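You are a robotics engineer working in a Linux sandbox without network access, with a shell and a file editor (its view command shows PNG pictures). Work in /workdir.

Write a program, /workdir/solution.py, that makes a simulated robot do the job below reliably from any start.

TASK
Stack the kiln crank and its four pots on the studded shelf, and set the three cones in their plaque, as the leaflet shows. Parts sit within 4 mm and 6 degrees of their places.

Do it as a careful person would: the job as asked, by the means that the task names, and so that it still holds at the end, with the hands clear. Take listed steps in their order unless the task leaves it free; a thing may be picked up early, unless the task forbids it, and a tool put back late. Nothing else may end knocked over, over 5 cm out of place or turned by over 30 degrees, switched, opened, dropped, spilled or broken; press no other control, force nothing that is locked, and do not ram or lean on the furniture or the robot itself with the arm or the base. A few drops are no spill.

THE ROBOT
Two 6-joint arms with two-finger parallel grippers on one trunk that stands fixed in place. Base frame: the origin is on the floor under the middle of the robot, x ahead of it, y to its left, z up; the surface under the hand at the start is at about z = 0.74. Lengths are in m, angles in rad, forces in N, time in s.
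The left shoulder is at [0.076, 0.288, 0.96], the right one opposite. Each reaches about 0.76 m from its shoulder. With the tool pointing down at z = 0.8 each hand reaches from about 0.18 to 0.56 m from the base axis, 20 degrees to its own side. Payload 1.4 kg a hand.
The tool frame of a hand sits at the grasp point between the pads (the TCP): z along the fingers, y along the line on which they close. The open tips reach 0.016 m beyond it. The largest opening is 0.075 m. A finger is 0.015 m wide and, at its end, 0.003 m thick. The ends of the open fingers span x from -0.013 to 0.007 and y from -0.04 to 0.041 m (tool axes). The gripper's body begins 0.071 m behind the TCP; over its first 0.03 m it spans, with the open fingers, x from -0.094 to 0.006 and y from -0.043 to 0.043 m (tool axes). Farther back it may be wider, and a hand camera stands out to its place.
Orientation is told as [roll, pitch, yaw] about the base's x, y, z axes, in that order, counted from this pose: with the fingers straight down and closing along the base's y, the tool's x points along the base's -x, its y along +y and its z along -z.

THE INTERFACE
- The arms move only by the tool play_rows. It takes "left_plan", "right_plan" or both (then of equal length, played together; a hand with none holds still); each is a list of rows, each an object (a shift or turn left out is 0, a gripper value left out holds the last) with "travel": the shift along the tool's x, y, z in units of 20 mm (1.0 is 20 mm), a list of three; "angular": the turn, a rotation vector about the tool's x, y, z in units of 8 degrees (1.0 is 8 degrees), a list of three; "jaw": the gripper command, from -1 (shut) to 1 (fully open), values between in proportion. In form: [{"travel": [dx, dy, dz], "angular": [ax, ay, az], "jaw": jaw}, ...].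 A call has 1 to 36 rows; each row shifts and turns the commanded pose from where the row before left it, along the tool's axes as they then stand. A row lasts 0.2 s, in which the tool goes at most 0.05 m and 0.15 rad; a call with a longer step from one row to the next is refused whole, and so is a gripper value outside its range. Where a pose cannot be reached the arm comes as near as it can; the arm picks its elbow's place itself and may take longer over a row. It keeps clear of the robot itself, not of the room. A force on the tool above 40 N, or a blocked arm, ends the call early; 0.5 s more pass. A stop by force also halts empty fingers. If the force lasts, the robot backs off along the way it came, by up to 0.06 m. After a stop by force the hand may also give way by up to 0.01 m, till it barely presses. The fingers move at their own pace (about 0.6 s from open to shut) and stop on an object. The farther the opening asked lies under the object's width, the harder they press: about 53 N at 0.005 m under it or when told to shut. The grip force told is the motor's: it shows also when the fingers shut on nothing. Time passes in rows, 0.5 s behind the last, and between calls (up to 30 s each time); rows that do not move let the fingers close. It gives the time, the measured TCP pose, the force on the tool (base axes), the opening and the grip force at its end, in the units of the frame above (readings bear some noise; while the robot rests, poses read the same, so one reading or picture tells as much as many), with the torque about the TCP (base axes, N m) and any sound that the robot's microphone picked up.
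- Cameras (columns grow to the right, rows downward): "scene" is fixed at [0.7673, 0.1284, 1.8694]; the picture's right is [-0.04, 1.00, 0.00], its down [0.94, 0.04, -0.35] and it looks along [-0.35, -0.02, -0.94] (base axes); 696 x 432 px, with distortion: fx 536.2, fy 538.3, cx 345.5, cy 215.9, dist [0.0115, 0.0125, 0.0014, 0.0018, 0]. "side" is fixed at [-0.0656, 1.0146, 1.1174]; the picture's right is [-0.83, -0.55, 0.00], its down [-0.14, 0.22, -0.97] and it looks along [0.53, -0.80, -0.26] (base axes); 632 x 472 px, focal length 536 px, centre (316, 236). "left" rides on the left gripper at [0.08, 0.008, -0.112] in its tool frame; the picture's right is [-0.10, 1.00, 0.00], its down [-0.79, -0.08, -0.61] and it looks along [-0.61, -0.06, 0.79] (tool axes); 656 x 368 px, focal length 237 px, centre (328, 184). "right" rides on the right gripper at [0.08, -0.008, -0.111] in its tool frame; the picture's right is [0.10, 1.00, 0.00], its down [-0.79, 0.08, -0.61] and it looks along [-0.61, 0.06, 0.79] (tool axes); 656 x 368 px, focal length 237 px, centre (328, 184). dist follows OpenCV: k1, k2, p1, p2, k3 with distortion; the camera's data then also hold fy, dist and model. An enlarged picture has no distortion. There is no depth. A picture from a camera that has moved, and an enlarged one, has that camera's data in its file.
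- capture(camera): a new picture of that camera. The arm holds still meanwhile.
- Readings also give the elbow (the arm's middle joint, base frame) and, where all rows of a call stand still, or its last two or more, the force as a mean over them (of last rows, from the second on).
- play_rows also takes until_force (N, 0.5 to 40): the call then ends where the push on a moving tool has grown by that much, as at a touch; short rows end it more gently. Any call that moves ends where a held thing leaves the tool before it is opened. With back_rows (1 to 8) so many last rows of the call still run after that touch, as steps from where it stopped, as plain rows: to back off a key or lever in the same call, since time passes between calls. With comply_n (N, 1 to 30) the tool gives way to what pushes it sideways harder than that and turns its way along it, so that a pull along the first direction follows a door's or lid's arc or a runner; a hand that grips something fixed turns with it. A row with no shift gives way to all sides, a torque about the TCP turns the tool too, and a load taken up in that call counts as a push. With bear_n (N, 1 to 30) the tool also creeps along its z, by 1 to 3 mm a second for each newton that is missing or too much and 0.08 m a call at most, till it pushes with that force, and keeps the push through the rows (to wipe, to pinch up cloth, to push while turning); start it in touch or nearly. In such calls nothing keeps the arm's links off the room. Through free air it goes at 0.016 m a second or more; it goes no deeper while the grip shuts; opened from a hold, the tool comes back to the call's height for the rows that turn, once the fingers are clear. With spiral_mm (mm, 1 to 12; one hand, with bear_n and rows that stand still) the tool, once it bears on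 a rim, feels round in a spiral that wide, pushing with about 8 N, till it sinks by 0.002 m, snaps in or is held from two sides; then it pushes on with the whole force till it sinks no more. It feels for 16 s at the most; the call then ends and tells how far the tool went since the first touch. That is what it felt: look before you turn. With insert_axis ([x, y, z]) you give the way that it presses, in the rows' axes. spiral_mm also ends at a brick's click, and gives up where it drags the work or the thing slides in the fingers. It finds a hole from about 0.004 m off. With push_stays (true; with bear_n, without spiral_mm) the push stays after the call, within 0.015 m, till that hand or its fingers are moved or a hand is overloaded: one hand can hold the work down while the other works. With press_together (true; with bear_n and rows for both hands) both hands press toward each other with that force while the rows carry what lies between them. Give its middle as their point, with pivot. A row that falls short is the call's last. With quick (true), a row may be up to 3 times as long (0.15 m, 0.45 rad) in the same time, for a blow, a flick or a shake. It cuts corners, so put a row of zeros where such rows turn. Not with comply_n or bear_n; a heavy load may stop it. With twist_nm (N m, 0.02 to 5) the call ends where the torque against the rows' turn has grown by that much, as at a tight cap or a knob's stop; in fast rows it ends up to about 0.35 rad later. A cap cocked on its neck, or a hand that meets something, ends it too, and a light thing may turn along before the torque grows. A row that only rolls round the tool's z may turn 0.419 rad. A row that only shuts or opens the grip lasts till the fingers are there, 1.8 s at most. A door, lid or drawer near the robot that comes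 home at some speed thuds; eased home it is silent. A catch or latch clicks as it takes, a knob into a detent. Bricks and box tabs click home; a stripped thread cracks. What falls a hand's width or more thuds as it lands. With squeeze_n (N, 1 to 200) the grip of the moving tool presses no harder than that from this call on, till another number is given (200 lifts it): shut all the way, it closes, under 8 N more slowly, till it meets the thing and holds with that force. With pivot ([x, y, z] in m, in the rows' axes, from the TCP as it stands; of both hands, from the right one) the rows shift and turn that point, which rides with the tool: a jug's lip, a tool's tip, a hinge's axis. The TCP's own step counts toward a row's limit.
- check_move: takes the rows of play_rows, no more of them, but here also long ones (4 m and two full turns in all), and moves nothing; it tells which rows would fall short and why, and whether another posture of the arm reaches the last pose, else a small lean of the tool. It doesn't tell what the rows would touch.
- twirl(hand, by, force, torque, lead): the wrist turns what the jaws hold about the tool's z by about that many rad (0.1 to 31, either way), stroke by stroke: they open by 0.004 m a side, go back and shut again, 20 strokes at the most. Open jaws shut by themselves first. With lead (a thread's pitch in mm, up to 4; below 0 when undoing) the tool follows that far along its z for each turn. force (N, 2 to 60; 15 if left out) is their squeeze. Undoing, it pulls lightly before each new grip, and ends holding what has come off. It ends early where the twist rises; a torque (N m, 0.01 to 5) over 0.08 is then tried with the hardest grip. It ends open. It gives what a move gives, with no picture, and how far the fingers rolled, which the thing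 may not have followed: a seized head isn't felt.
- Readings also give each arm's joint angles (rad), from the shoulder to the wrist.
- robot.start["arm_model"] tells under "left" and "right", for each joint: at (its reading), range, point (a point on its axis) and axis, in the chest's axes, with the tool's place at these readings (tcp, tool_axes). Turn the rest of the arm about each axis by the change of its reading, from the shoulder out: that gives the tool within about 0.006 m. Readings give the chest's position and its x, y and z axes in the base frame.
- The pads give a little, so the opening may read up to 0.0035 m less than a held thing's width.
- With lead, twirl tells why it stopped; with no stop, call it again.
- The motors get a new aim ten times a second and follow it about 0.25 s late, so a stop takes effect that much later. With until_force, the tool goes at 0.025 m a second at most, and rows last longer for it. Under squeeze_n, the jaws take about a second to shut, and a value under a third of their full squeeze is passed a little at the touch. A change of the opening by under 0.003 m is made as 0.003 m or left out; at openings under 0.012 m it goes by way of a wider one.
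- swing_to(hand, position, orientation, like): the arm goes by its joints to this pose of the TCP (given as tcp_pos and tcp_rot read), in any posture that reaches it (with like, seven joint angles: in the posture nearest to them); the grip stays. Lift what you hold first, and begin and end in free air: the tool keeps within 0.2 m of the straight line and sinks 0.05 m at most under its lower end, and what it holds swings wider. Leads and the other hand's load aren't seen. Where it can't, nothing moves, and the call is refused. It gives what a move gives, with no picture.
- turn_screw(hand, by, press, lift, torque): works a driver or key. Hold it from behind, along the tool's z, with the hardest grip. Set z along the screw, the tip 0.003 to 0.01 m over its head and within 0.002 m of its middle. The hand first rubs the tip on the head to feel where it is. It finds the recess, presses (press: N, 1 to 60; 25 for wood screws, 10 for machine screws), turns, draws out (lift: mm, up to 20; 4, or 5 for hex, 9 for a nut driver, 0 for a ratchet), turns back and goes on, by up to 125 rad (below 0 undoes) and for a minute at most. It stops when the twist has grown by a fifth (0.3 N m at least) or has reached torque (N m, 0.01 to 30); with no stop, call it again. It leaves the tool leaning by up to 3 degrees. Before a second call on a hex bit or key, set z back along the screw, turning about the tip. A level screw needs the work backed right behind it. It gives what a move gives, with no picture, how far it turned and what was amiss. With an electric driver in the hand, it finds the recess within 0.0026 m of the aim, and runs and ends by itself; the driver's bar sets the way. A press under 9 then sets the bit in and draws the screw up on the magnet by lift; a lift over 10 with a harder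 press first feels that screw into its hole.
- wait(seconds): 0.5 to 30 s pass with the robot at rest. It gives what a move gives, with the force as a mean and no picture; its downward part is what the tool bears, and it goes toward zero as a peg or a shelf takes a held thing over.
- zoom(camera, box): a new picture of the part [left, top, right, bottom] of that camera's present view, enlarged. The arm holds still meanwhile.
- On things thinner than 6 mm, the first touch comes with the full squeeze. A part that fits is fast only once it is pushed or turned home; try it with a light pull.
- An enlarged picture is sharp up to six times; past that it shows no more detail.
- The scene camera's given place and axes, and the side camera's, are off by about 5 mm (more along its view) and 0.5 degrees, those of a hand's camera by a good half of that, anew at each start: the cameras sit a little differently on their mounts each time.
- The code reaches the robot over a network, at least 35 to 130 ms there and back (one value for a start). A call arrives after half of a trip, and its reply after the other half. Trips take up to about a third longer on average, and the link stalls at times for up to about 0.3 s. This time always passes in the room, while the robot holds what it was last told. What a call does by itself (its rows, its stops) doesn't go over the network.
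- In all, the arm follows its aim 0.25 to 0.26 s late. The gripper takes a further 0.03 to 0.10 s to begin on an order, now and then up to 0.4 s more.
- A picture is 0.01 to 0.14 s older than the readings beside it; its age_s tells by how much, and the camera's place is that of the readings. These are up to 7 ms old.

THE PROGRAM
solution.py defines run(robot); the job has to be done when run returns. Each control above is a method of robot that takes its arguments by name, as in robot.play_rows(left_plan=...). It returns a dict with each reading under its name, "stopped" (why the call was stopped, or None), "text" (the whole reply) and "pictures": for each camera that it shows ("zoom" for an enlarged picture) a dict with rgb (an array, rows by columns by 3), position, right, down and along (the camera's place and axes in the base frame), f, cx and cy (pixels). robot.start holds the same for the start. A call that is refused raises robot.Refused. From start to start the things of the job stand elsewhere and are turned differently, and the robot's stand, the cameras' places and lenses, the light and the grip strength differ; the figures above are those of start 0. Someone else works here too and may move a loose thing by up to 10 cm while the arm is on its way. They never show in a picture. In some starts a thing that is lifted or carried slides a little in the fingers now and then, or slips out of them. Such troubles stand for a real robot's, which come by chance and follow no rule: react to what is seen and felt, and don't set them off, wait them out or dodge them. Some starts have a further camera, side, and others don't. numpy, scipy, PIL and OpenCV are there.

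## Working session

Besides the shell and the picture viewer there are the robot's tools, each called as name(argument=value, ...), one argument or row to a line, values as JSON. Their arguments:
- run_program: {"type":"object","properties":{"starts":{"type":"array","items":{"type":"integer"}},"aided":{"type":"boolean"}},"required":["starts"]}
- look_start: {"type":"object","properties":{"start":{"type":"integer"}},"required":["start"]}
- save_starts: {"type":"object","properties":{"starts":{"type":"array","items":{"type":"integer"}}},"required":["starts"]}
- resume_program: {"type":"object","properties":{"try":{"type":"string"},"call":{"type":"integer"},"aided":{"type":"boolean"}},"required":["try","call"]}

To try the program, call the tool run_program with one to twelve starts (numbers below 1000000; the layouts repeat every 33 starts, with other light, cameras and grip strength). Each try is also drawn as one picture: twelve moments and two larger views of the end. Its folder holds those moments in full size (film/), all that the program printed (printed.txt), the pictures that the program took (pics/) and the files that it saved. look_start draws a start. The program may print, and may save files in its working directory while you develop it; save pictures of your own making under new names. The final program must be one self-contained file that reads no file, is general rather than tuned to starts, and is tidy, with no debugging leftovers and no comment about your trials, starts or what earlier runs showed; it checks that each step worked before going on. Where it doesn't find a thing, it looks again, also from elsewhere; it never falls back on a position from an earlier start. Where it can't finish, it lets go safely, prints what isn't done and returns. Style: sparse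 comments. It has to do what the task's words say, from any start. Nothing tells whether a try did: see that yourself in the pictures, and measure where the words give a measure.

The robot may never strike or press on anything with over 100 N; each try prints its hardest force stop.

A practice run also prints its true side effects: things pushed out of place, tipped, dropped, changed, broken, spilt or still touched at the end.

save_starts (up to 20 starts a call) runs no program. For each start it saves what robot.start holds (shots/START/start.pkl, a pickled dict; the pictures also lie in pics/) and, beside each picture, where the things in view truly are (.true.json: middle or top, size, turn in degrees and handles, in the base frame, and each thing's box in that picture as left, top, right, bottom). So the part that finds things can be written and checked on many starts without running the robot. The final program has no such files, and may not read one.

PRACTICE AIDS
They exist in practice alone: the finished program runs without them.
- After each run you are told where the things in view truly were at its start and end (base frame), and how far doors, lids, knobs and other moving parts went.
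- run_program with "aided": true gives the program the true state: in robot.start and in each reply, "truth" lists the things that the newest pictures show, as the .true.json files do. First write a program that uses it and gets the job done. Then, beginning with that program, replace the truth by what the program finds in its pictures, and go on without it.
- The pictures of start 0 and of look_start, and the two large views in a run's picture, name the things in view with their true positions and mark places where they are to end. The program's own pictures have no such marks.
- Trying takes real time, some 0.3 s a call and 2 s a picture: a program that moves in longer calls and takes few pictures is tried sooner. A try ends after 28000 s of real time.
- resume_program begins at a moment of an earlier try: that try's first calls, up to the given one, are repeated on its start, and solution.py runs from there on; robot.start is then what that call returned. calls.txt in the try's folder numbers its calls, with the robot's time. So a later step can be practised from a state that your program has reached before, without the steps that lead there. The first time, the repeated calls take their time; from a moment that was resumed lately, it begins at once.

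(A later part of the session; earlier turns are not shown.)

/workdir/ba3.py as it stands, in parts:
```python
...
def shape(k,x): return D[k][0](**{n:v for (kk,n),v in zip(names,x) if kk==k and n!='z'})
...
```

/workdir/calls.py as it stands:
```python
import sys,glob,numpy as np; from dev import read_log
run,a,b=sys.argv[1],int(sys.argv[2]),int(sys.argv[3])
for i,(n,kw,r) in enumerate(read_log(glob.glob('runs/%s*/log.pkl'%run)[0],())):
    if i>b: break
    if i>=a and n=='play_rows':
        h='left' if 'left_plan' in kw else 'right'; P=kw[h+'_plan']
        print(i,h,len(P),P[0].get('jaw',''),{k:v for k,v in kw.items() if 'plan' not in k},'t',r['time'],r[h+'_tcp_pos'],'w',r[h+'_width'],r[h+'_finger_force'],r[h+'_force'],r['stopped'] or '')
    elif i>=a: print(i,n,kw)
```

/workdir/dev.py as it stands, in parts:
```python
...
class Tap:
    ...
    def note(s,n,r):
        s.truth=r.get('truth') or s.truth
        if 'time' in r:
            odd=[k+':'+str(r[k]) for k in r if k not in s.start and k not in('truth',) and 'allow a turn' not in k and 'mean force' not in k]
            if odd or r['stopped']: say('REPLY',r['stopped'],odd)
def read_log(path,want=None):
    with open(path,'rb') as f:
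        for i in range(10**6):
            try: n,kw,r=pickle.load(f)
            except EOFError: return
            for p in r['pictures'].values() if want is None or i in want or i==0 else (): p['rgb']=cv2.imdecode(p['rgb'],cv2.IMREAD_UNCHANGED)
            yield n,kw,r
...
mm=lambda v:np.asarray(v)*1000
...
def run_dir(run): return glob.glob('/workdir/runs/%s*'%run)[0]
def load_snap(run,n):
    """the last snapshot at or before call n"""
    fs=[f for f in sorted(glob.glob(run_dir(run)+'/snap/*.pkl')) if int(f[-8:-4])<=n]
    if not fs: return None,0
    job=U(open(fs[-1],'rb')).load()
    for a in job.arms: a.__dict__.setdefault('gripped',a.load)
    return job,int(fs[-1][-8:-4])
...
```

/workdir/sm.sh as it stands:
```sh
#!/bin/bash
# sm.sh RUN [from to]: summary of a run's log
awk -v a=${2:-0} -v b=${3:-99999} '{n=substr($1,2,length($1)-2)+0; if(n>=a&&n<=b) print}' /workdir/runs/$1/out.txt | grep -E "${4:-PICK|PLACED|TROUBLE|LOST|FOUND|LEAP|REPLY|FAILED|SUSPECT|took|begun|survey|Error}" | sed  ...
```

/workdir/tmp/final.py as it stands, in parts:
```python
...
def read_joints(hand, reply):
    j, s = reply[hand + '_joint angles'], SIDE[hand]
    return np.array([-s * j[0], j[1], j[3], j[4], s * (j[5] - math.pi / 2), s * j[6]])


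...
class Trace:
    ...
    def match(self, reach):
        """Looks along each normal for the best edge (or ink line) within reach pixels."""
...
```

View /workdir/tmp/a.png

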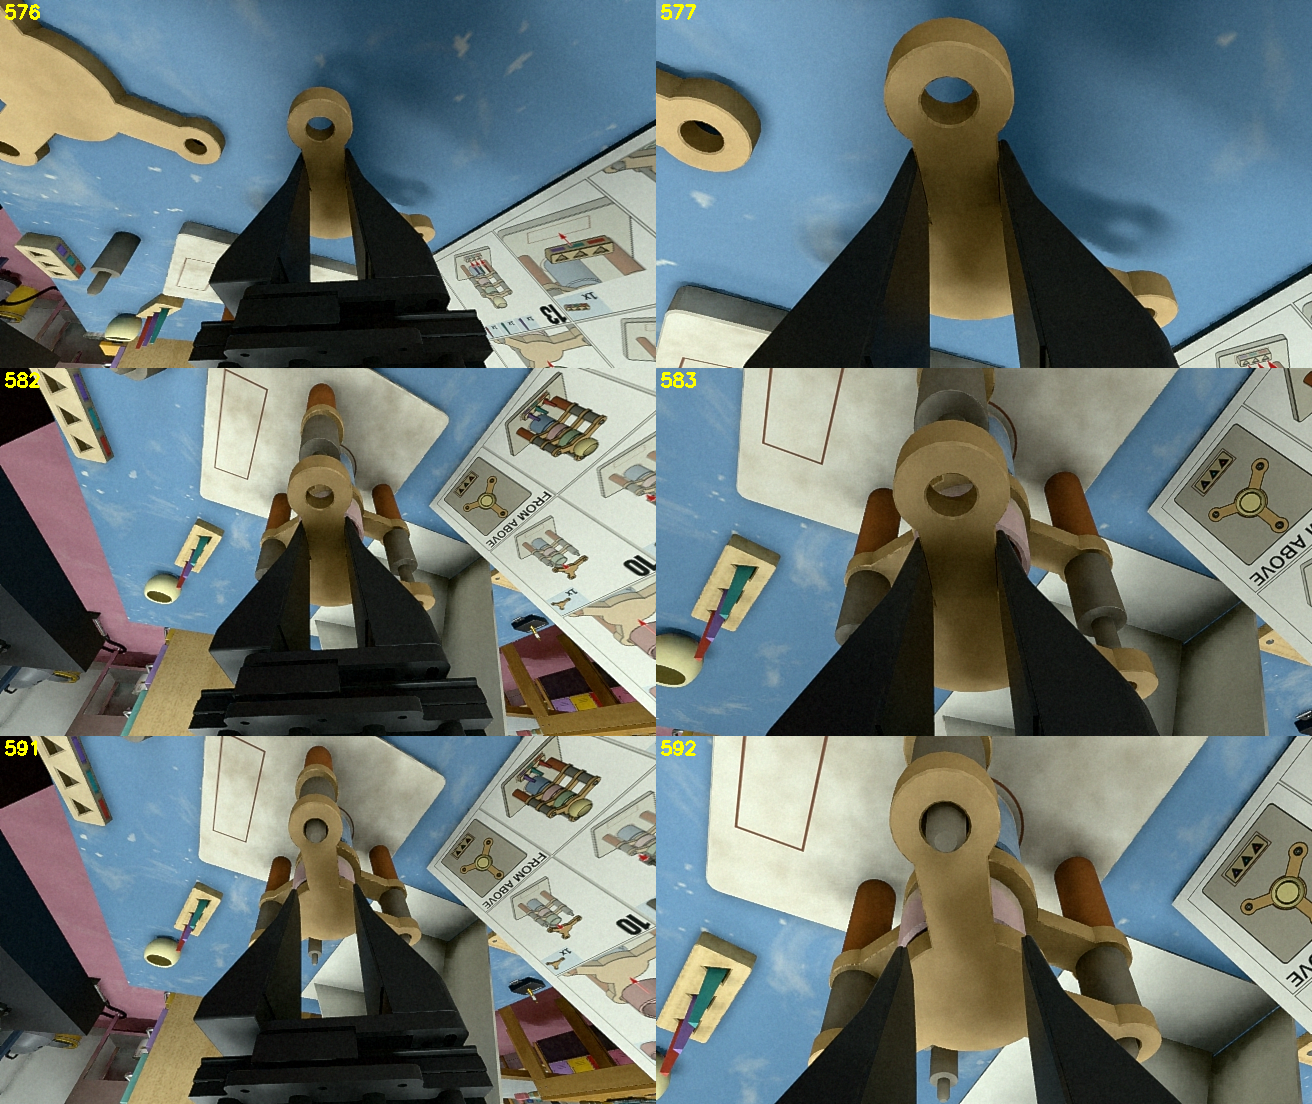

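```bash
cd /workdir && python - <<'E'
from dev import *
for i,(n,kw,r) in enumerate(read_log('runs/017_start7/log.pkl',())):
    if i>596: break
    if i>=490 and r['pictures']:
        print(i,[(np.array(t['centre'])*1000).round().tolist()+[t['yaw']] for t in r.get('truth',[]) if 'pink' in t['name']],end='; ')
E
```

```text
494 [[463.0, 114.0, 853.0, -66.0]]; 495 [[463.0, 114.0, 853.0, -66.0]]; 498 [[463.0, 114.0, 853.0, -66.0]]; 499 [[463.0, 114.0, 853.0, -66.0]]; 502 [[463.0, 114.0, 853.0, -66.0]]; 503 [[463.0, 114.0, 853.0, -66.0]]; 507 [[463.0, 114.0, 853.0, -66.0]]; 508 [[463.0, 114.0, 853.0, -66.0]]; 510 [[463.0, 114.0, 853.0, -66.0]]; 511 [[463.0, 114.0, 853.0, -66.0]]; 513 [[463.0, 114.0, 853.0, -66.0]]; 514 [[463.0, 114.0, 853.0, -66.0]]; 524 [[463.0, 114.0, 853.0, -66.0]]; 525 [[463.0, 114.0, 853.0, -66.0]]; 531 [[463.0, 114.0, 853.0, -66.0]]; 532 [[463.0, 114.0, 853.0, -66.0]]; 535 [[463.0, 114.0, 853.0, -66.0]]; 536 [[463.0, 114.0, 853.0, -66.0]]; 540 [[463.0, 114.0, 853.0, -66.0]]; 541 [[463.0, 114.0, 853.0, -66.0]]; 543 [[463.0, 114.0, 853.0, -66.0]]; 544 [[463.0, 114.0, 853.0, -66.0]]; 548 [[463.0, 114.0, 853.0, -66.0]]; 549 [[463.0, 114.0, 853.0, -66.0]]; 551 [[463.0, 114.0, 853.0, -66.0]]; 552 [[463.0, 114.0, 853.0, -66.0]]; 560 [[463.0, 114.0, 853.0, -66.0]]; 561 [[463.0, 114.0, 853.0, -66.0]]; 567 [[463.0, 114.0, 853.0, -66.0]]; 568 [[463.0, 114.0, 853.0, -66.0]]; 571 [[463.0, 114.0, 853.0, -66.0]]; 572 [[463.0, 114.0, 853.0, -66.0]]; 576 [[463.0, 114.0, 853.0, -66.0]]; 577 [[463.0, 114.0, 853.0, -66.0]]; 579 [[463.0, 114.0, 853.0, -66.0]]; 580 [[463.0, 114.0, 853.0, -66.0]]; 582 [[463.0, 114.0, 853.0, -66.0]]; 583 [[463.0, 114.0, 853.0, -66.0]]; 591 [[460.0, 112.0, 853.0, -62.0]]; 592 [[460.0, 112.0, 853.0, -62.0]]; 595 [[460.0, 112.0, 853.0, -62.0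]]; 
```

```bash
cd /workdir && cat > drift.py <<'E'
# drift.py RUN...: small true moves of resting things (same height, 1.4..30 mm), with the call interval
import sys,re,numpy as np; from dev import read_log,run_dir; from truth import NAMES
for run in sys.argv[1:]:
    last={}; picks=[(int(m[1]),m[2]) for m in (re.match(r'\[(\d+)\] PICK (\w+)',l) for l in open(run_dir(run)+'/out.txt')) if m]
    for i,(n,kw,r) in enumerate(read_log(run_dir(run)+'/log.pkl',())):
        if not r['pictures']: continue
        doing=([k for c,k in picks if c<i] or [''])[-1]
        for t in r.get('truth') or []:
            k=NAMES.get(t['name']); c=np.array(t['centre'])*1000; L=last.setdefault(k,[])
            d=[np.linalg.norm(c-x[0]) for x in L]; j=int(np.argmin(d)) if d else -1
            if d and d[j]<12:
                if d[j]>2.1 and k!=doing and abs(c[2]-L[j][0][2])<1.5: print(run,L[j][1],'-',i,k,L[j][0].round().tolist(),(c-L[j][0]).round().tolist(),'while',doing)
                L[j]=[c,i]
            else: L.append([c,i])
E
python drift.py 017_start1 017_start2 017_start3 017_start5 017_start6 017_start7 017_start13 015_start1 015_start2 015_start3 015_start6
```

```text
017_start7 324 - 326 pink [463.0, 115.0, 853.0] [3.0, -2.0, 0.0] while short
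017_start7 583 - 591 pink [463.0, 114.0, 853.0] [-3.0, -2.0, 0.0] while setter
```

```bash
cd /workdir && python - <<'E'
from dev import *
for i,(n,kw,r) in enumerate(read_log('runs/017_start7/log.pkl',())):
    if i>596: break
    if i in (561,583,591):
        print(i,[(t['name'][:5],*(np.array(t['centre'])*1000).round().astype(int).tolist(),int(t['yaw'])) for t in r.get('truth',[]) if t['centre'][2]>0.78])
    if i in(585,586,587,588,589,590): print(i,r['text'][-200:].replace('\n',' | '))
E
./sm.sh 017_start13 0 9999 | tail -52 | cut -c1-160
```

```text
561 [('blue ', 462, 116, 784, -93), ('tall ', 427, 178, 801, -126), ('tall ', 425, 54, 801, -44), ('tall ', 535, 114, 801, 173), ('pink ', 463, 114, 853, -66), ('short', 426, 53, 868, 135), ('short', 427, 178, 868, 83), ('short', 535, 114, 868, 123), ('three', 481, 115, 832, -91)]
583 [('blue ', 462, 116, 784, -93), ('tall ', 427, 178, 801, -126), ('tall ', 425, 54, 801, -44), ('tall ', 535, 114, 801, 173), ('pink ', 463, 114, 853, -66), ('short', 426, 53, 868, 135), ('short', 427, 178, 868, 83), ('three', 480, 116, 911, -91), ('short', 535, 114, 868, 123), ('three', 481, 115, 832, -91)]
585 lbow: [0.0591, -0.3339, 1.2242] | left joints allow a turn about the tool's z of: [1.396, -2.793] | chest position: [-0.0001, -0.0002, 0.96] | chest axes: [[1.0, 0.0, 0.0], [0.0, 1.0, 0.0], [0.0, 0.0, 1.0]]
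586 lbow: [0.0591, -0.3339, 1.2242] | left joints allow a turn about the tool's z of: [1.396, -2.793] | chest position: [-0.0001, -0.0002, 0.96] | chest axes: [[1.0, 0.0, 0.0], [0.0, 1.0, 0.0], [0.0, 0.0, 1.0]]
587 lbow: [0.0591, -0.3339, 1.2242] | left joints allow a turn about the tool's z of: [1.396, -2.793] | chest position: [-0.0001, -0.0002, 0.96] | chest axes: [[1.0, 0.0, 0.0], [0.0, 1.0, 0.0], [0.0, 0.0, 1.0]]
588 lbow: [0.0591, -0.3339, 1.2242] | left joints allow a turn about the tool's z of: [1.396, -2.793] | chest position: [-0.0001, -0.0002, 0.96] | chest axes: [[1.0, 0.0, 0.0], [0.0, 1.0, 0.0], [0.0, 0.0, 1.0]]
589 lbow: [0.0591, -0.3339, 1.2242] | left joints allow a turn about the tool's z of: [1.396, -2.793] | chest position: [-0.0001, -0.0002, 0.96] | chest axes: [[1.0, 0.0, 0.0], [0.0, 1.0, 0.0], [0.0, 0.0, 1.0]]
590 lbow: [0.0591, -0.3339, 1.2242] | left joints allow a turn about the tool's z of: [1.396, -2.793] | chest position: [-0.0001, -0.0002, 0.96] | chest axes: [[1.0, 0.0, 0.0], [0.0, 1.0, 0.0], [0.0, 0.0, 1.0]]
591 [('blue ', 462, 116, 784, -93), ('tall ', 427, 178, 801, -130), ('tall ', 426, 53, 801, -39), ('tall ', 534, 115, 801, 174), ('pink ', 460, 112, 853, -62), ('short', 426, 53, 868, 137), ('short', 427, 177, 868, 91), ('three', 481, 115, 884, -90), ('short', 534, 115, 868, 117), ('three', 480, 115, 832, -90)]
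[1076] REPLY None ['stops so far:1, the hardest at 40 N']
[1077] REPLY None ['stops so far:1, the hardest at 40 N']
[1079] REPLY None ['stops so far:1, the hardest at 40 N']
[1080] REPLY None ['stops so far:1, the hardest at 40 N']
[1081] REPLY None ['stops so far:1, the hardest at 40 N']
[1083] REPLY None ['stops so far:1, the hardest at 40 N']
[1084] REPLY None ['stops so far:1, the hardest at 40 N']
[1085] REPLY None ['stops so far:1, the hardest at 40 N']
[1087] REPLY None ['stops so far:1, the hardest at 40 N']
[1088] REPLY None ['stops so far:1, the hardest at 40 N']
[1090] REPLY None ['stops so far:1, the hardest at 40 N']
[1091] REPLY None ['stops so far:1, the hardest at 40 N']
[1093] REPLY None ['stops so far:1, the hardest at 40 N']
[1094] REPLY None ['stops so far:1, the hardest at 40 N']
[1095] REPLY None ['stops so far:1, the hardest at 40 N']
[1096] TROUBLE no arm can bring the red to its place
[1097] REPLY None ['stops so far:1, the hardest at 40 N']
[1098] REPLY None ['stops so far:1, the hardest at 40 N']
[1100] REPLY None ['stops so far:1, the hardest at 40 N']
[1101] REPLY None ['stops so far:1, the hardest at 40 N']
[1108] REPLY None ['stops so far:1, the hardest at 40 N']
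[1109] REPLY None ['stops so far:1, the hardest at 40 N']
[1111] REPLY None ['stops so far:1, the hardest at 40 N']
[1113] REPLY None ['stops so far:1, the hardest at 40 N']
[1115] REPLY None ['stops so far:1, the hardest at 40 N']
[1117] REPLY None ['stops so far:1, the hardest at 40 N']
[1118] REPLY None ['stops so far:1, the hardest at 40 N']
[1119] REPLY None ['stops so far:1, the hardest at 40 N']
[1121] REPLY None ['stops so far:1, the hardest at 40 N']
[1122] REPLY None ['stops so far:1, the hardest at 40 N']
[1123] REPLY None ['stops so far:1, the hardest at 40 N']
[1125] REPLY None ['stops so far:1, the hardest at 40 N']
[1126] REPLY None ['stops so far:1, the hardest at 40 N']
[1127] REPLY None ['stops so far:1, the hardest at 40 N']
[1129] REPLY None ['stops so far:1, the hardest at 40 N']
[1130] REPLY None ['stops so far:1, the hardest at 40 N']
[1132] REPLY None ['stops so far:1, the hardest at 40 N']
[1133] REPLY None ['stops so far:1, the hardest at 40 N']
[1134] REPLY None ['stops so far:1, the hardest at 40 N']
[1136] REPLY None ['stops so far:1, the hardest at 40 N']
[1137] REPLY None ['stops so far:1, the hardest at 40 N']
[1138] REPLY None ['stops so far:1, the hardest at 40 N']
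[1139] TROUBLE no arm can bring the red to its place
[1140] REPLY None ['stops so far:1, the hardest at 40 N']
[1141] REPLY None ['stops so far:1, the hardest at 40 N']
[1143] REPLY None ['stops so far:1, the hardest at 40 N']
[1144] REPLY None ['stops so far:1, the hardest at 40 N']
[1150] FOUND rack [693.5 -59. 740. ] lean 0
[1150] TROUBLE no arm can bring the red to its place
[1151] REPLY None ['stops so far:1, the hardest at 40 N']
[1151] TROUBLE no arm can bring the red to its place
[1151] took 3125s
```

```bash
cd /workdir && sed -i "s/and 'mean force' not in k\]/and 'mean force' not in k and 'so far' not in k]/" dev.py && ./sm.sh 017_start13 0 9999 | grep -v "stops so far" | awk '/yellow/{c=1} c' | head -60 | cut -c1-160
```

```text
[565] PICK yellow left [453.1 -285.6 740. ] -> [649.4 45.5 942. ] tilt 54 pt [0. 0. 23.5] cost 1.4+0.5
[570] look l [-0.1 0.5 -0.6 0.4 0.1 -0. ] 0.69/489 yellow [0.5 -4.1 0. 0. 0. 0. ] 0.83/401 SUSPECT [('red', '0.02/55'), ('rack', '0.16/33')] 4s
[570] TROUBLE the rack is not where it was
[573] look l [0. 0.2 -0.1 0.1 0. 0. ] 0.09/197 SUSPECT [('red', '0.04/84'), ('yellow', '0.12/91'), ('rack', '0.14/22')] 2s
[573] LOST red [474.8 -179.8 745.1]
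[573] LOST rack [474.2 -144.3 740. ]
[574] REPLY stopped in row 1 (left hand): the force on the tool passed its limit at 40 N (the readings are from after the stop); the commanded pose is now the m
[574] TROUBLE the left arm was stopped: stopped in row 1 (left hand): the force on the tool passed its limit at 40 N (the readings are from after the stop); the
[577] look l [0. 0. 0. 0. 0. 0.] 0.03/106 SUSPECT [('yellow', '0.03/106')] 1s
[577] LOST yellow [453.6 -289.7 740. ]
[585] FOUND rack [692.5 -57.9 740. ] lean 0
[585] FOUND yellow [452.9 -285.5 740. ] lean 0
[585] FOUND red [474.6 -185.3 740. ] lean 0
[585] PICK yellow right [452.9 -285.5 740. ] -> [434. -5. 740.] tilt 10 pt [0. 0. 23.5] cost 0.0+0.0
[601] look r [0.3 -0.5 0.3 0.2 0.9 -1.2] 0.76/1326 yellow [-0.2 -0.2 1.1 8. -10.1 -0.1] 0.82/467 SUSPECT [('rack', '0.06/66')] 7s
[604] look r [-0.3 0.1 -0.2 -0.2 0.2 0.1] 0.70/998 yellow [-0.1 -0.3 0.9 7. -8.3 -0.1] 0.77/496 SUSPECT [('rack', '0.06/70')] 4s
[611] look r [0.1 0. 0.4 0.2 -0.1 -0. ] 0.68/1106 yellow [1.2 1.1 0. 0. 0. 0. ] 0.66/559 SUSPECT [('rack', '0.04/51')] 4s
[611] PLACED yellow [0.3 0.9 0. ] vs shelf [59.2 -211.3 0. ] yaw 0.0 t=1405
[612] look r [0.1 0. 0.1 0.2 0.1 0.1] 0.72/592 SUSPECT [('rack', '0.04/51')] 3s
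[612] LOST rack [692.4 -58. 740. ]
[641] look r [0.2 -0.3 -0.6 -0.6 -0.2 -0.8] 0.79/465 SUSPECT [('red', '0.18/37')] 2s
[647] PICK yellow left [434.3 -4. 740. ] -> [649.2 45.7 942. ] tilt 54 pt [0. 0. 23.5] cost 1.0+0.5
[651] look l [-0.3 -0.1 0.4 -1.3 0.4 -1.3] 0.73/2342 yellow [-0. 0.2 0. 0. 0. 0. ] 0.84/414 SUSPECT [('red', '0.33/86')] 7s
[655] look l [0.5 0.5 1. 0.2 1. 0.5] 0.65/1992 yellow [0.7 -0.5 0. 0. 0. 0. ] 0.53/297 SUSPECT [('red', '0.24/69')] 10s
[660] look l [-0. -0.2 -0.7 -0.9 0.3 0.1] 0.72/2414 yellow [-0.1 0.1 0. 9.8 10.6 0.1] 0.86/306 SUSPECT [('red', '0.31/182')] 14s
[661] look l [0.1 0. 0. -0.2 0.2 -0.2] 0.77/1761 yellow [0. -0. 0.1 5.3 5.4 0. ] 0.82/76 SUSPECT [('red', '0.50/38')] 4s
[661] FOUND rack [685.9 -197.7 740. ] lean 0
[672] look r [0.4 0.4 0.4 0.6 -0.5 0.5] 0.55/399 SUSPECT [('red', '0.48/36'), ('rack', '0.05/140')] 5s
[672] LOST rack [685.4 -198. 740. ]
[674] look r [-0.2 0.3 -0. 0.2 -1.2 0.4] 0.87/430 SUSPECT [('red', '0.29/26')] 2s
[674] LOST red [474.2 -183. 740. ]
[676] FOUND red [479.1 -184.4 740. ] lean 0
[719] PLACED yellow [-2.1 0.7 0. ] vs shelf [-1.6 -0.7 202. ] yaw 0.0 t=1755
[757] PICK plaque left [460.9 105.9 740. ] -> [545.2 50.6 756. ] tilt 30 pt [-28. 0. 9.] cost 1.5+7.3
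[824] PLACED plaque [1.7 0.3 0. ] vs shelf [-0.6 -101.2 16. ] yaw 0.6 t=2126
[865] PICK red right [475.3 -180.3 740. ] -> [549.5 78.9 761.1] tilt 41 pt [0. -1.5 42. ] cost 0.0+0.0
[868] LEAP red [14.1 6.9 0. ] [0. 0. 10.6] 0.65->0.85/62
[869] TROUBLE the red has shifted
[879] FOUND rack [693.5 -58.6 740. ] lean 0
[882] look r [0.1 -0.2 0. -0. -0.1 -0.5] 0.62/207 SUSPECT [('red', '0.16/35')] 2s
[882] LOST red [489. -173.6 740. ]
[882] FOUND red [476.3 -176.1 740. ] lean 0
[882] PICK red right [476.3 -176.1 740. ] -> [549.7 78.7 761.1] tilt 46 pt [0. -1.5 42. ] cost 1.2+0.0
[884] LEAP red [14.3 3.9 0. ] [0. 0. -0.8] 0.63->0.78/67
[885] TROUBLE the red has shifted
[887] PICK red right [492.9 -174.8 740. ] -> [549.9 78.6 761.1] tilt 59 pt [0. -1.5 42. ] cost 3.0+0.0
[889] LEAP red [11.3 2.2 0. ] [0. 0. -12.] 0.66->0.82/78
[890] look r [0.2 0.9 0.9 -1.4 2.2 -0.1] 0.67/2290 red [-0.5 -0.8 0. 0. 0. -7. ] 0.47/316 SUSPECT [('rack', '0.20/279')] 10s
[890] TROUBLE the red has shifted
[893] look r [-0.1 0.3 -0.4 0.5 0.9 0.2] 0.81/1335 SUSPECT [('rack', '0.12/83')] 2s
[893] LOST rack [695.5 -58.9 740. ]
[904] look r [0.4 -0.1 -0.1 0. -1.4 -1. ] 0.87/390 SUSPECT [('red', '0.08/28')] 1s
[904] LOST red [502.6 -173.6 740. ]
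[906] FOUND red [482.2 -188.2 740. ] lean 0
[915] look r [0.4 0.2 -0.4 1.1 0.8 -1.2] 0.78/1288 SUSPECT [('red', '0.15/41')] 3s
[917] look r [-0.4 0.2 -0.1 -0.3 0.2 0.9] 0.81/574 SUSPECT [('red', '0.08/30')] 2s
[917] LOST red [484.6 -189.1 740. ]
[917] FOUND red [477.4 -179.7 740. ] lean 0
[928] PICK red right [476.7 -179.9 740. ] -> [549.6 78.9 761.1] tilt 50 pt [0. -1.5 42. ] cost 1.6+0.0
[932] LEAP red [11.8 2.6 0. ] [0. 0. -6.] 0.68->0.74/69
```

View /workdir/runs/017_start13/film.png

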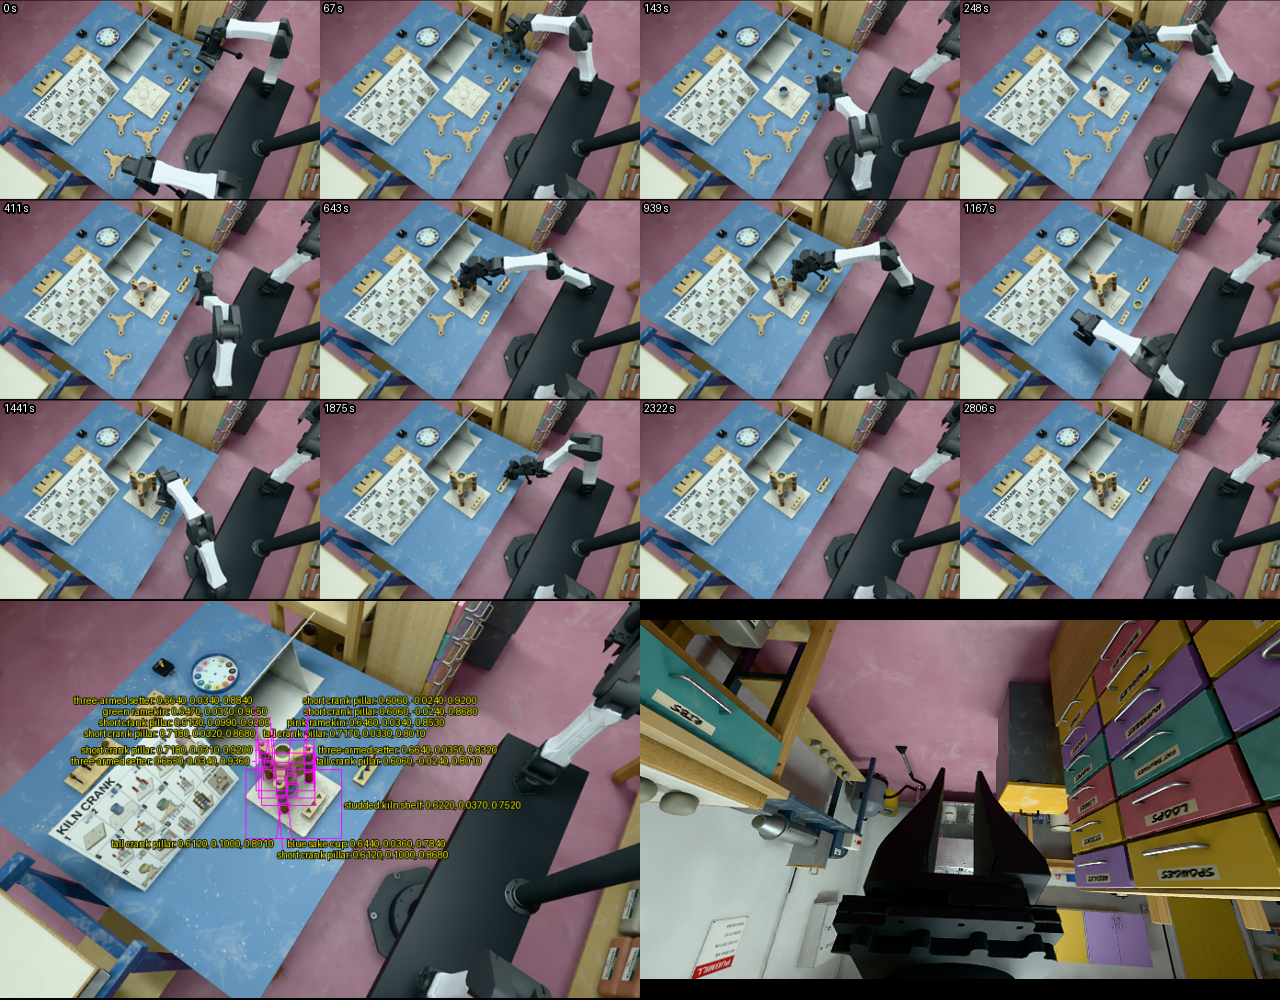

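```bash
cd /workdir && ./sm.sh 017_start13 562 578 . | grep -v "so far"; python calls.py 017_start13 565 577 | cut -c1-150; python dev.py 017_start13 565 574 -v | tail -3 | cut -c1-200; python - <<'E'
import cv2,numpy as np
a,b=cv2.imread('tmp/v570.png'),cv2.imread('tmp/v573.png'); print(a.shape,b.shape)
w=max(a.shape[1],b.shape[1]); f=lambda x:np.pad(x,((0,0),(0,w-x.shape[1]),(0,0)))
cv2.imwrite('tmp/a.png',cv2.resize(np.vstack([f(a),f(b)]),None,fx=0.75,fy=0.75,interpolation=cv2.INTER_AREA))
E
```

```text
[563] shift miss [-2.5 0.4 2.1] [-0.6 0.8 -0.2] F [-4.3 0.7 -0.8]
[565] look l [-1.3 -0. -0.1 -0.3 -1. -0.8] 0.77/2593 setter [1. -1.6 0. 0. 0. 0.8] 0.76/978 5s
[565] PLACED setter [1.3 -1.3 0. ] vs shelf [1.6 2.8 190. ] yaw -0.2 t=1286
[565] PICK yellow left [453.1 -285.6 740. ] -> [649.4 45.5 942. ] tilt 54 pt [0. 0. 23.5] cost 1.4+0.5
[570] look l [-0.1 0.5 -0.6 0.4 0.1 -0. ] 0.69/489 yellow [0.5 -4.1 0. 0. 0. 0. ] 0.83/401 SUSPECT [('red', '0.02/55'), ('rack', '0.16/33')] 4s
[570] TROUBLE the rack is not where it was
[572] shift miss [9.9 -16.3 44.9] [-91.8 -61.3 -0.6] F [-14.3 20.2 -3.1]
[573] look l [0. 0.2 -0.1 0.1 0. 0. ] 0.09/197 SUSPECT [('red', '0.04/84'), ('yellow', '0.12/91'), ('rack', '0.14/22')] 2s
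[573] LOST red [474.8 -179.8 745.1]
[573] LOST rack [474.2 -144.3 740. ]
[574] REPLY stopped in row 1 (left hand): the force on the tool passed its limit at 40 N (the readings are from after the stop); the commanded pose is now the measured on
[574] TROUBLE the left arm was stopped: stopped in row 1 (left hand): the force on the tool passed its limit at 40 N (the readings are from after the stop); the commanded
[576] shift miss [-5.9 9.6 -34.8] [71.1 47.9 -0.4] F [-10.2 15.8 -1.3]
[577] look l [0. 0. 0. 0. 0. 0.] 0.03/106 SUSPECT [('yellow', '0.03/106')] 1s
[577] LOST yellow [453.6 -289.7 740. ]
565 zoom {'camera': 'left', 'box': [244, 65, 423, 165]}
566 left 36  {} t 1015.2 [0.4198, -0.2677, 0.8711] w 0.0314 0.0 [-2.1, 3.2, 0.2] 
567 left 7  {} t 1017.2 [0.4395, -0.2971, 0.8196] w 0.0314 0.0 [-2.0, 3.1, -0.4] 
568 left 1 1.0 {'squeeze_n': 200} t 1018.8 [0.4403, -0.2982, 0.8202] w 0.075 0.1 [1.6, -1.6, -0.7] 
569 capture {'camera': 'left'}
570 zoom {'camera': 'left', 'box': [228, 57, 408, 158]}
571 wait {'seconds': 1.5}
572 left 9  {} t 1024.8 [0.431, -0.283, 0.8334] w 0.075 0.2 [-14.3, 20.2, -3.1] 
573 capture {'camera': 'left'}
574 left 36  {} t 1028.5 [0.4248, -0.2732, 0.8073] w 0.075 0.1 [-0.2, -0.1, 0.6] stopped in row 1 (left hand): the force on the tool passed its limit 
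575 wait {'seconds': 1.5}
576 left 7  {} t 1032.7 [0.4287, -0.2817, 0.8753] w 0.075 0.1 [-10.2, 15.8, -1.3] 
577 capture {'camera': 'left'}
[574] TROUBLE the left arm was stopped: stopped in row 1 (left hand): the force on the tool passed its limit at 40 N (the readings are from after the stop); the commanded pose is now the measured one
Setback: the left arm was stopped: stopped in row 1 (left hand): the force on the tool passed its limit at 40 N (the readings are from after the stop); the commanded pose is now the measured one
[575] END of replay wait wait
(552, 1968, 3) (552, 1968, 3)
```

View /workdir/tmp/a.png

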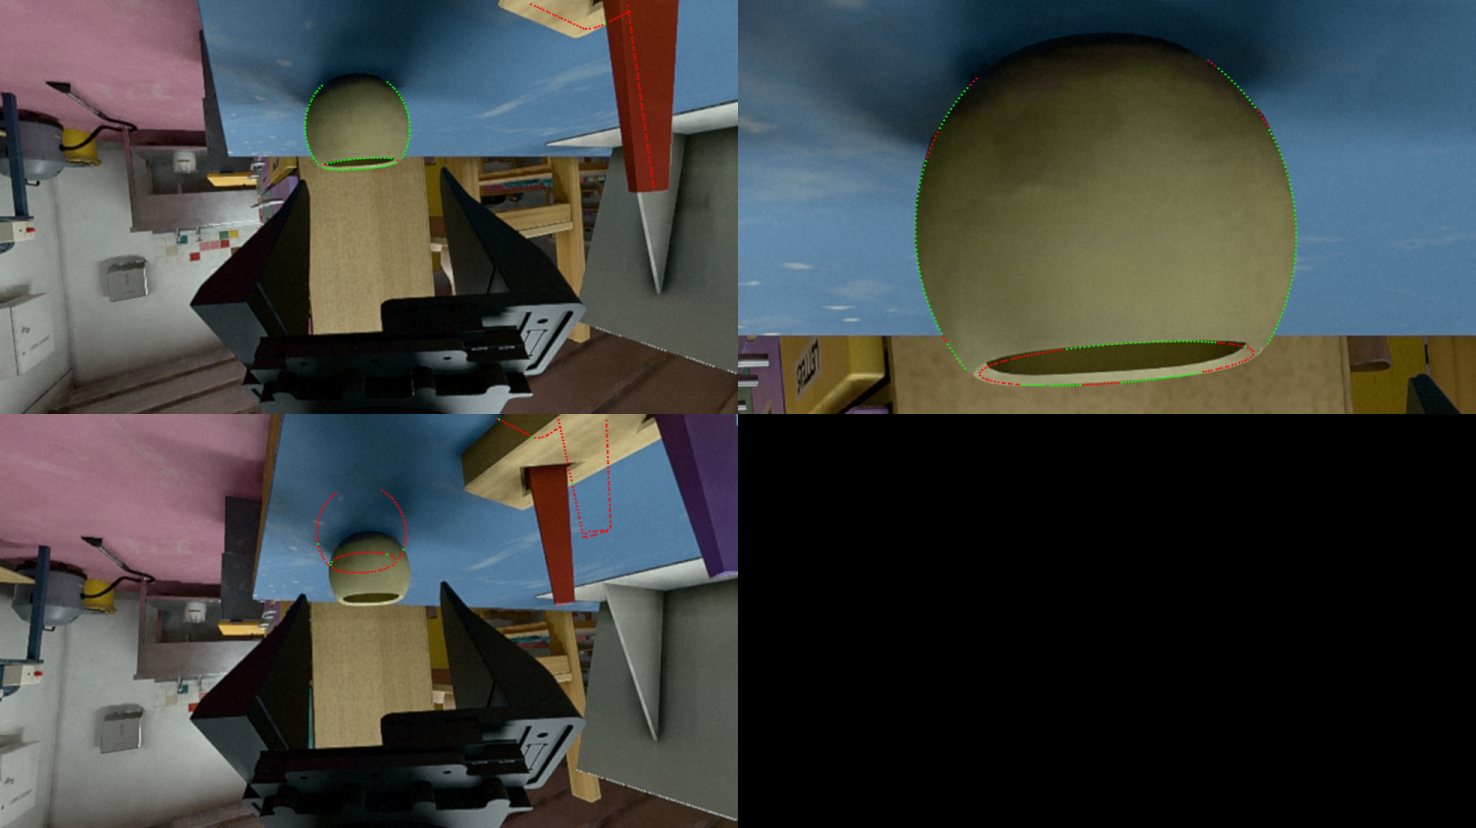

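```bash
cd /workdir && python - <<'E'
import dev,sys
from dev import *
for i,(n,kw,r) in enumerate(read_log('runs/017_start13/log.pkl',())):
    if i>577: break
    if i in (567,568,572,574,576): print(i,np.degrees(read_joints('left',r)),np.degrees(read_joints('right',r)),r['left_elbow'],r['left_wrist_torque'], r['text'][:200] if i==572 else '')
class Rb: n=0; Refused=RuntimeError
dev.ROBOT=Rb
job,k=load_snap('017_start13',573); print(k); arm=job.arms[0]
job,k=load_snap('017_start13',565); arm=job.arms[0]
print([ (s.corners.min(0)*1000,s.corners.max(0)*1000) for s in job.room.fixed[-2:]], mm(job.room.corner))
E
```

```text
567 [-56.5  77.1  34.6  10.2  -5.8  -4.5] [-91.5   2.6  91.2  51.   -0.   -0.3] [0.213, 0.0692, 1.019] [0.01, -0.01, -0.01] 
568 [-56.5  77.6  33.8  10.4  -5.8  -4.5] [-91.5   2.6  91.2  51.   -0.   -0.3] [0.2129, 0.068, 1.0169] [0.03, 0.0, 0.01] 
572 [-56.4  76.9  27.8  23.5  -5.9  -4.6] [-91.5   2.6  91.2  51.   -0.   -0.3] [0.2129, 0.0688, 1.0199] [0.0, -0.01, 0.03] time: 1024.8
left_tcp_pos: [0.431, -0.283, 0.8334]
left_tcp_rot: [0.0, -0.909, -1.113]
left_force: [-14.3, 20.2, -3.1]
left_wrist_torque: [0.0, -0.01, 0.03]
left_width: 0.075
left_finger_force: 0.2
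le
574 [-56.4  77.7  29.9  24.2  -6.   -4.4] [-91.5   2.6  91.2  51.   -0.1  -0.3] [0.2141, 0.0689, 1.016] [0.13, 0.08, 0.0] 
576 [-56.5  73.8  25.   28.6  -6.   -4.5] [-91.5   2.6  91.2  51.   -0.1  -0.3] [0.211, 0.072, 1.0342] [0.03, -0.03, -0.04] 
572
[(array([-134.2, -435.6,  761.3]), array([183.8, 444.4, 867.3])), (array([-64.2, -45.6, 801.3]), array([  45.8,   54.4, 1801.3]))] [ 384. -480.]
```

```bash
cd /workdir && for s in 1 2 3 5 6; do echo == $s; ./sm.sh 017_start$s 0 9999 "TROUBLE|LOST|FOUND|FAILED|LEAP|took|PICK (plaque|red|teal|purple)|PLACED (blue|pink|green|yellow|plaque|red|teal|purple)" | sed 's/PLACED \(\w*\) \[[^]]*\]/\1/; s/t=.*//; s/pt \[[^]]*\]//' | cut -c1-120; done; python - <<'E'
from dev import *
for i,(n,kw,r) in enumerate(read_log('runs/017_start13/log.pkl',())):
    if i==573: print(list(r), r['pictures']['left'].keys()); print(r.get('left_tcp_pos'), r['pictures']['left']['position']); break
E
```

```text
== 1
[55] blue vs shelf [-0.7 -0.6 16. ] yaw -0.0 
[221] pink vs shelf [-1.9 0.3 98. ] yaw -0.0 
[374] green vs shelf [0. 1.3 150. ] yaw -0.0 
[530] yellow vs shelf [-0.2 2.1 202. ] yaw 0.0 
[530] PICK plaque left [323.2 121.8 740. ] -> [406.7 89.7 756. ] tilt 30  cost 0.6+6.0
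[560] plaque vs shelf [-0.9 -101.5 16. ] yaw -0.6 
[560] PICK red right [358.3 -167.2 745.1] -> [410.9 119.6 761.1] tilt 41  cost 0.1+0.1
[596] red vs shelf [-30.4 -98.6 21.1] yaw -1.4 
[596] PICK teal right [395.5 -105.2 745.1] -> [409.8 91.5 761.1] tilt 35  cost 2.1+1.5
[626] teal vs shelf [-1.5 -98.5 21.1] yaw -2.1 
[626] PICK purple right [377. -135.5 745.1] -> [408.9 63.9 761.1] tilt 46  cost 0.2+1.2
[655] purple vs shelf [26.8 -99.4 21.1] yaw -2.2 
[664] took 1688s
== 2
[54] blue vs shelf [-1.2 -0.3 16. ] yaw -0.0 
[60] LEAP rack [0.2 0.3 0. ] [-0. -0. -180.] 0.68->0.78/63
[97] LEAP rack [-0. -0.1 0. ] [0. 0. 180.] 0.74->0.96/64
[156] TROUBLE the setter is not where it was
[159] LOST setter [489.9 487.6 740. ]
[159] FOUND setter [521.5 419.5 740. ] lean 0
[204] LOST short [668.2 -308.2 740. ]
[204] FOUND short [770.4 -141.3 752.4] lean 90
[217] pink vs shelf [-1.5 1.5 98. ] yaw -0.0 
[281] LOST short [772.7 -139.3 752.4]
[291] FOUND short [668.3 -308.3 740. ] lean 0
[392] green vs shelf [0.5 2.5 150. ] yaw 0.0 
[441] LEAP setter [4. -0.9 0. ] [0. 0. 0.6] 0.20->0.65/83
[451] TROUBLE the setter is not where it was
[597] yellow vs shelf [0.6 1.8 202. ] yaw -0.0 
[597] PICK plaque right [393.8 91. 740. ] -> [498.4 42.3 756. ] tilt 54  cost 0.0+13.3
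[637] plaque vs shelf [-0.9 -101.7 16. ] yaw -0.7 
[637] PICK red right [434.1 -227.7 745.1] -> [499.7 69. 761.1] tilt 41  cost 0.0+0.0
[665] LEAP red [0.9 0.6 0. ] [0. 0. -5.7] 0.66->0.73/58
[666] red vs shelf [-26.9 -98. 21.1] yaw -2.9 
[666] PICK teal right [455.4 -159. 745.1] -> [501.7 40. 761.1] tilt 35  cost 2.0+1.4
[669] LEAP teal [1.9 0.6 0. ] [0. 0. 5.4] 0.86->0.93/48
[694] teal vs shelf [1.1 -98.4 21.1] yaw -2.2 
[694] PICK purple right [445.2 -193.1 745.1] -> [503.6 12.2 761.1] tilt 50  cost 0.0+0.9
[725] purple vs shelf [29.7 -99.5 21.1] yaw -2.2 
[735] took 1858s
== 3
[32] TROUBLE the blue is not where it was
[35] LOST blue [596.9 -307.9 740. ]
[35] FOUND blue [617.5 -222.5 740. ] lean 0
[62] blue vs shelf [0.2 1.2 16. ] yaw -0.0 
[211] pink vs shelf [0.7 2.2 98. ] yaw 0.0 
[366] green vs shelf [-2.3 -1. 150. ] yaw 0.0 
[522] yellow vs shelf [1.3 -0.7 202. ] yaw 0.0 
[522] PICK plaque left [309.5 141.8 740. ] -> [436.5 116.7 756. ] tilt 20  cost 0.9+7.8
[559] plaque vs shelf [-0.4 -102.7 16. ] yaw 0.0 
[560] PICK red right [406.5 -105. 745.1] -> [440.1 143.4 761.1] tilt 41  cost 0.5+0.1
[566] LEAP red [2.4 2. 0. ] [0. 0. 5.2] 0.85->0.94/53
[593] red vs shelf [-28.7 -101.1 21.1] yaw -0.9 
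[593] PICK teal left [404.3 -32.9 745.1] -> [437.7 114.6 761.1] tilt 35  cost 0.2+1.7
[626] teal vs shelf [0.3 -101.2 21.1] yaw -0.5 
[626] PICK purple right [405.1 -68.7 745.1] -> [435.6 86.6 761.1] tilt 50  cost 0.5+1.1
[661] purple vs shelf [28.1 -102.4 21.1] yaw -0.5 
[671] took 1689s
== 5
[54] blue vs shelf [0.6 0.9 16. ] yaw 0.0 
[197] pink vs shelf [1.1 0.4 98. ] yaw 0.0 
[344] green vs shelf [1.5 2.1 150. ] yaw 0.0 
[490] yellow vs shelf [-0. 1.8 202. ] yaw 0.0 
[490] PICK plaque left [233.2 251.7 740. ] -> [394.5 403.5 740. ] tilt 10  cost 0.1+0.2
[521] plaque vs shelf [-192.3 -40. 0. ] yaw -160.7 
[521] PICK plaque left [393.9 404.4 740. ] -> [348. 207.5 756. ] tilt 30  cost 0.3+5.9
[552] plaque vs shelf [-0.4 -102.3 16. ] yaw 0.2 
[552] PICK red left [264. -57.2 745.1] -> [346.9 234.6 761.1] tilt 35  cost 0.8+0.2
[582] red vs shelf [-29. -100.9 21.1] yaw 0.3 
[582] PICK teal left [261.8 14.9 745.1] -> [348.9 206.6 761.1] tilt 41  cost 0.2+1.3
[617] teal vs shelf [-0. -100.9 21.1] yaw 0.2 
[617] PICK purple left [262.7 -21.3 745.1] -> [351.1 178.2 761.1] tilt 46  cost 0.1+1.5
[648] purple vs shelf [28.6 -101.8 21.1] yaw -0.8 
[656] took 1557s
== 6
[53] blue vs shelf [0. 0.5 16. ] yaw -0.0 
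[226] pink vs shelf [1.7 0.6 98. ] yaw -0.0 
[386] green vs shelf [1.1 -0.3 150. ] yaw -0.0 
[552] yellow vs shelf [3.1 -0.6 202. ] yaw -0.0 
[552] PICK plaque left [385. 48.2 740. ] -> [405. 241.5 740. ] tilt 10  cost 0.1+0.1
[582] plaque vs shelf [-167.3 143.7 0. ] yaw -61.6 
[582] PICK plaque left [404. 242.1 740. ] -> [583.3 4.6 756. ] tilt 46  cost 0.3+7.1
[626] plaque vs shelf [1.9 -102.2 16. ] yaw -0.1 
[626] PICK red right [421. -129.4 745.1] -> [557.8 5.2 761.1] tilt 41  cost 0.5+0.3
[657] red vs shelf [-27.1 -101.2 21.1] yaw 0.9 
[657] PICK teal left [410.9 -57.9 745.1] -> [584.1 5.3 761.1] tilt 35  cost 0.2+4.9
[673] TROUBLE the left arm has no free way
[675] TROUBLE the left arm has no free way
[677] TROUBLE the left arm has no free way
[692] teal vs shelf [-191.6 -103.9 0. ] yaw 34.2 
[692] PICK teal right [391.8 -6.7 740. ] -> [584.2 6.2 761.1] tilt 59  cost 2.1+6.4
[708] LEAP teal [3.6 3. 0.8] [4.5 -5.2 -0.6] 0.84->0.97/198
[732] LEAP teal [-3.2 -2.4 0. ] [0. 0. 5.9] 0.87->0.95/85
[733] teal vs shelf [-203.1 -94.6 0. ] yaw 41.0 
[760] yellow vs shelf [3.6 0.3 202. ] yaw 0.0 
[760] PICK teal right [376.8 2.4 740. ] -> [584.5 6.4 761.1] tilt 59  cost 2.1+6.4
[774] LEAP teal [3.7 3.4 0.6] [4.7 -5. -0.6] 0.78->0.93/191
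[789] teal vs shelf [-202.6 -94.8 0. ] yaw 41.0 
[789] PICK teal right [377.5 1.7 740. ] -> [583.9 6.3 761.1] tilt 59  cost 2.1+6.4
[806] LEAP teal [3.2 0.3 0.3] [0.3 -3.4 -0.1] 0.84->0.94/74
[819] teal vs shelf [2.9 -100.7 21.1] yaw 0.7 
[819] PICK purple right [415.6 -92.9 745.1] -> [612. 7.9 761.1] tilt 41  cost 0.0+6.6
[859] purple vs shelf [32.1 -100.5 21.1] yaw -0.6 
[869] took 2163s
['stopped', 'text', 'taken', 'truth', 'pictures'] dict_keys(['position', 'right', 'down', 'along', 'f', 'cx', 'cy', 'age_s', 'rgb'])
None [ 0.4 -0.2  0.8]
```

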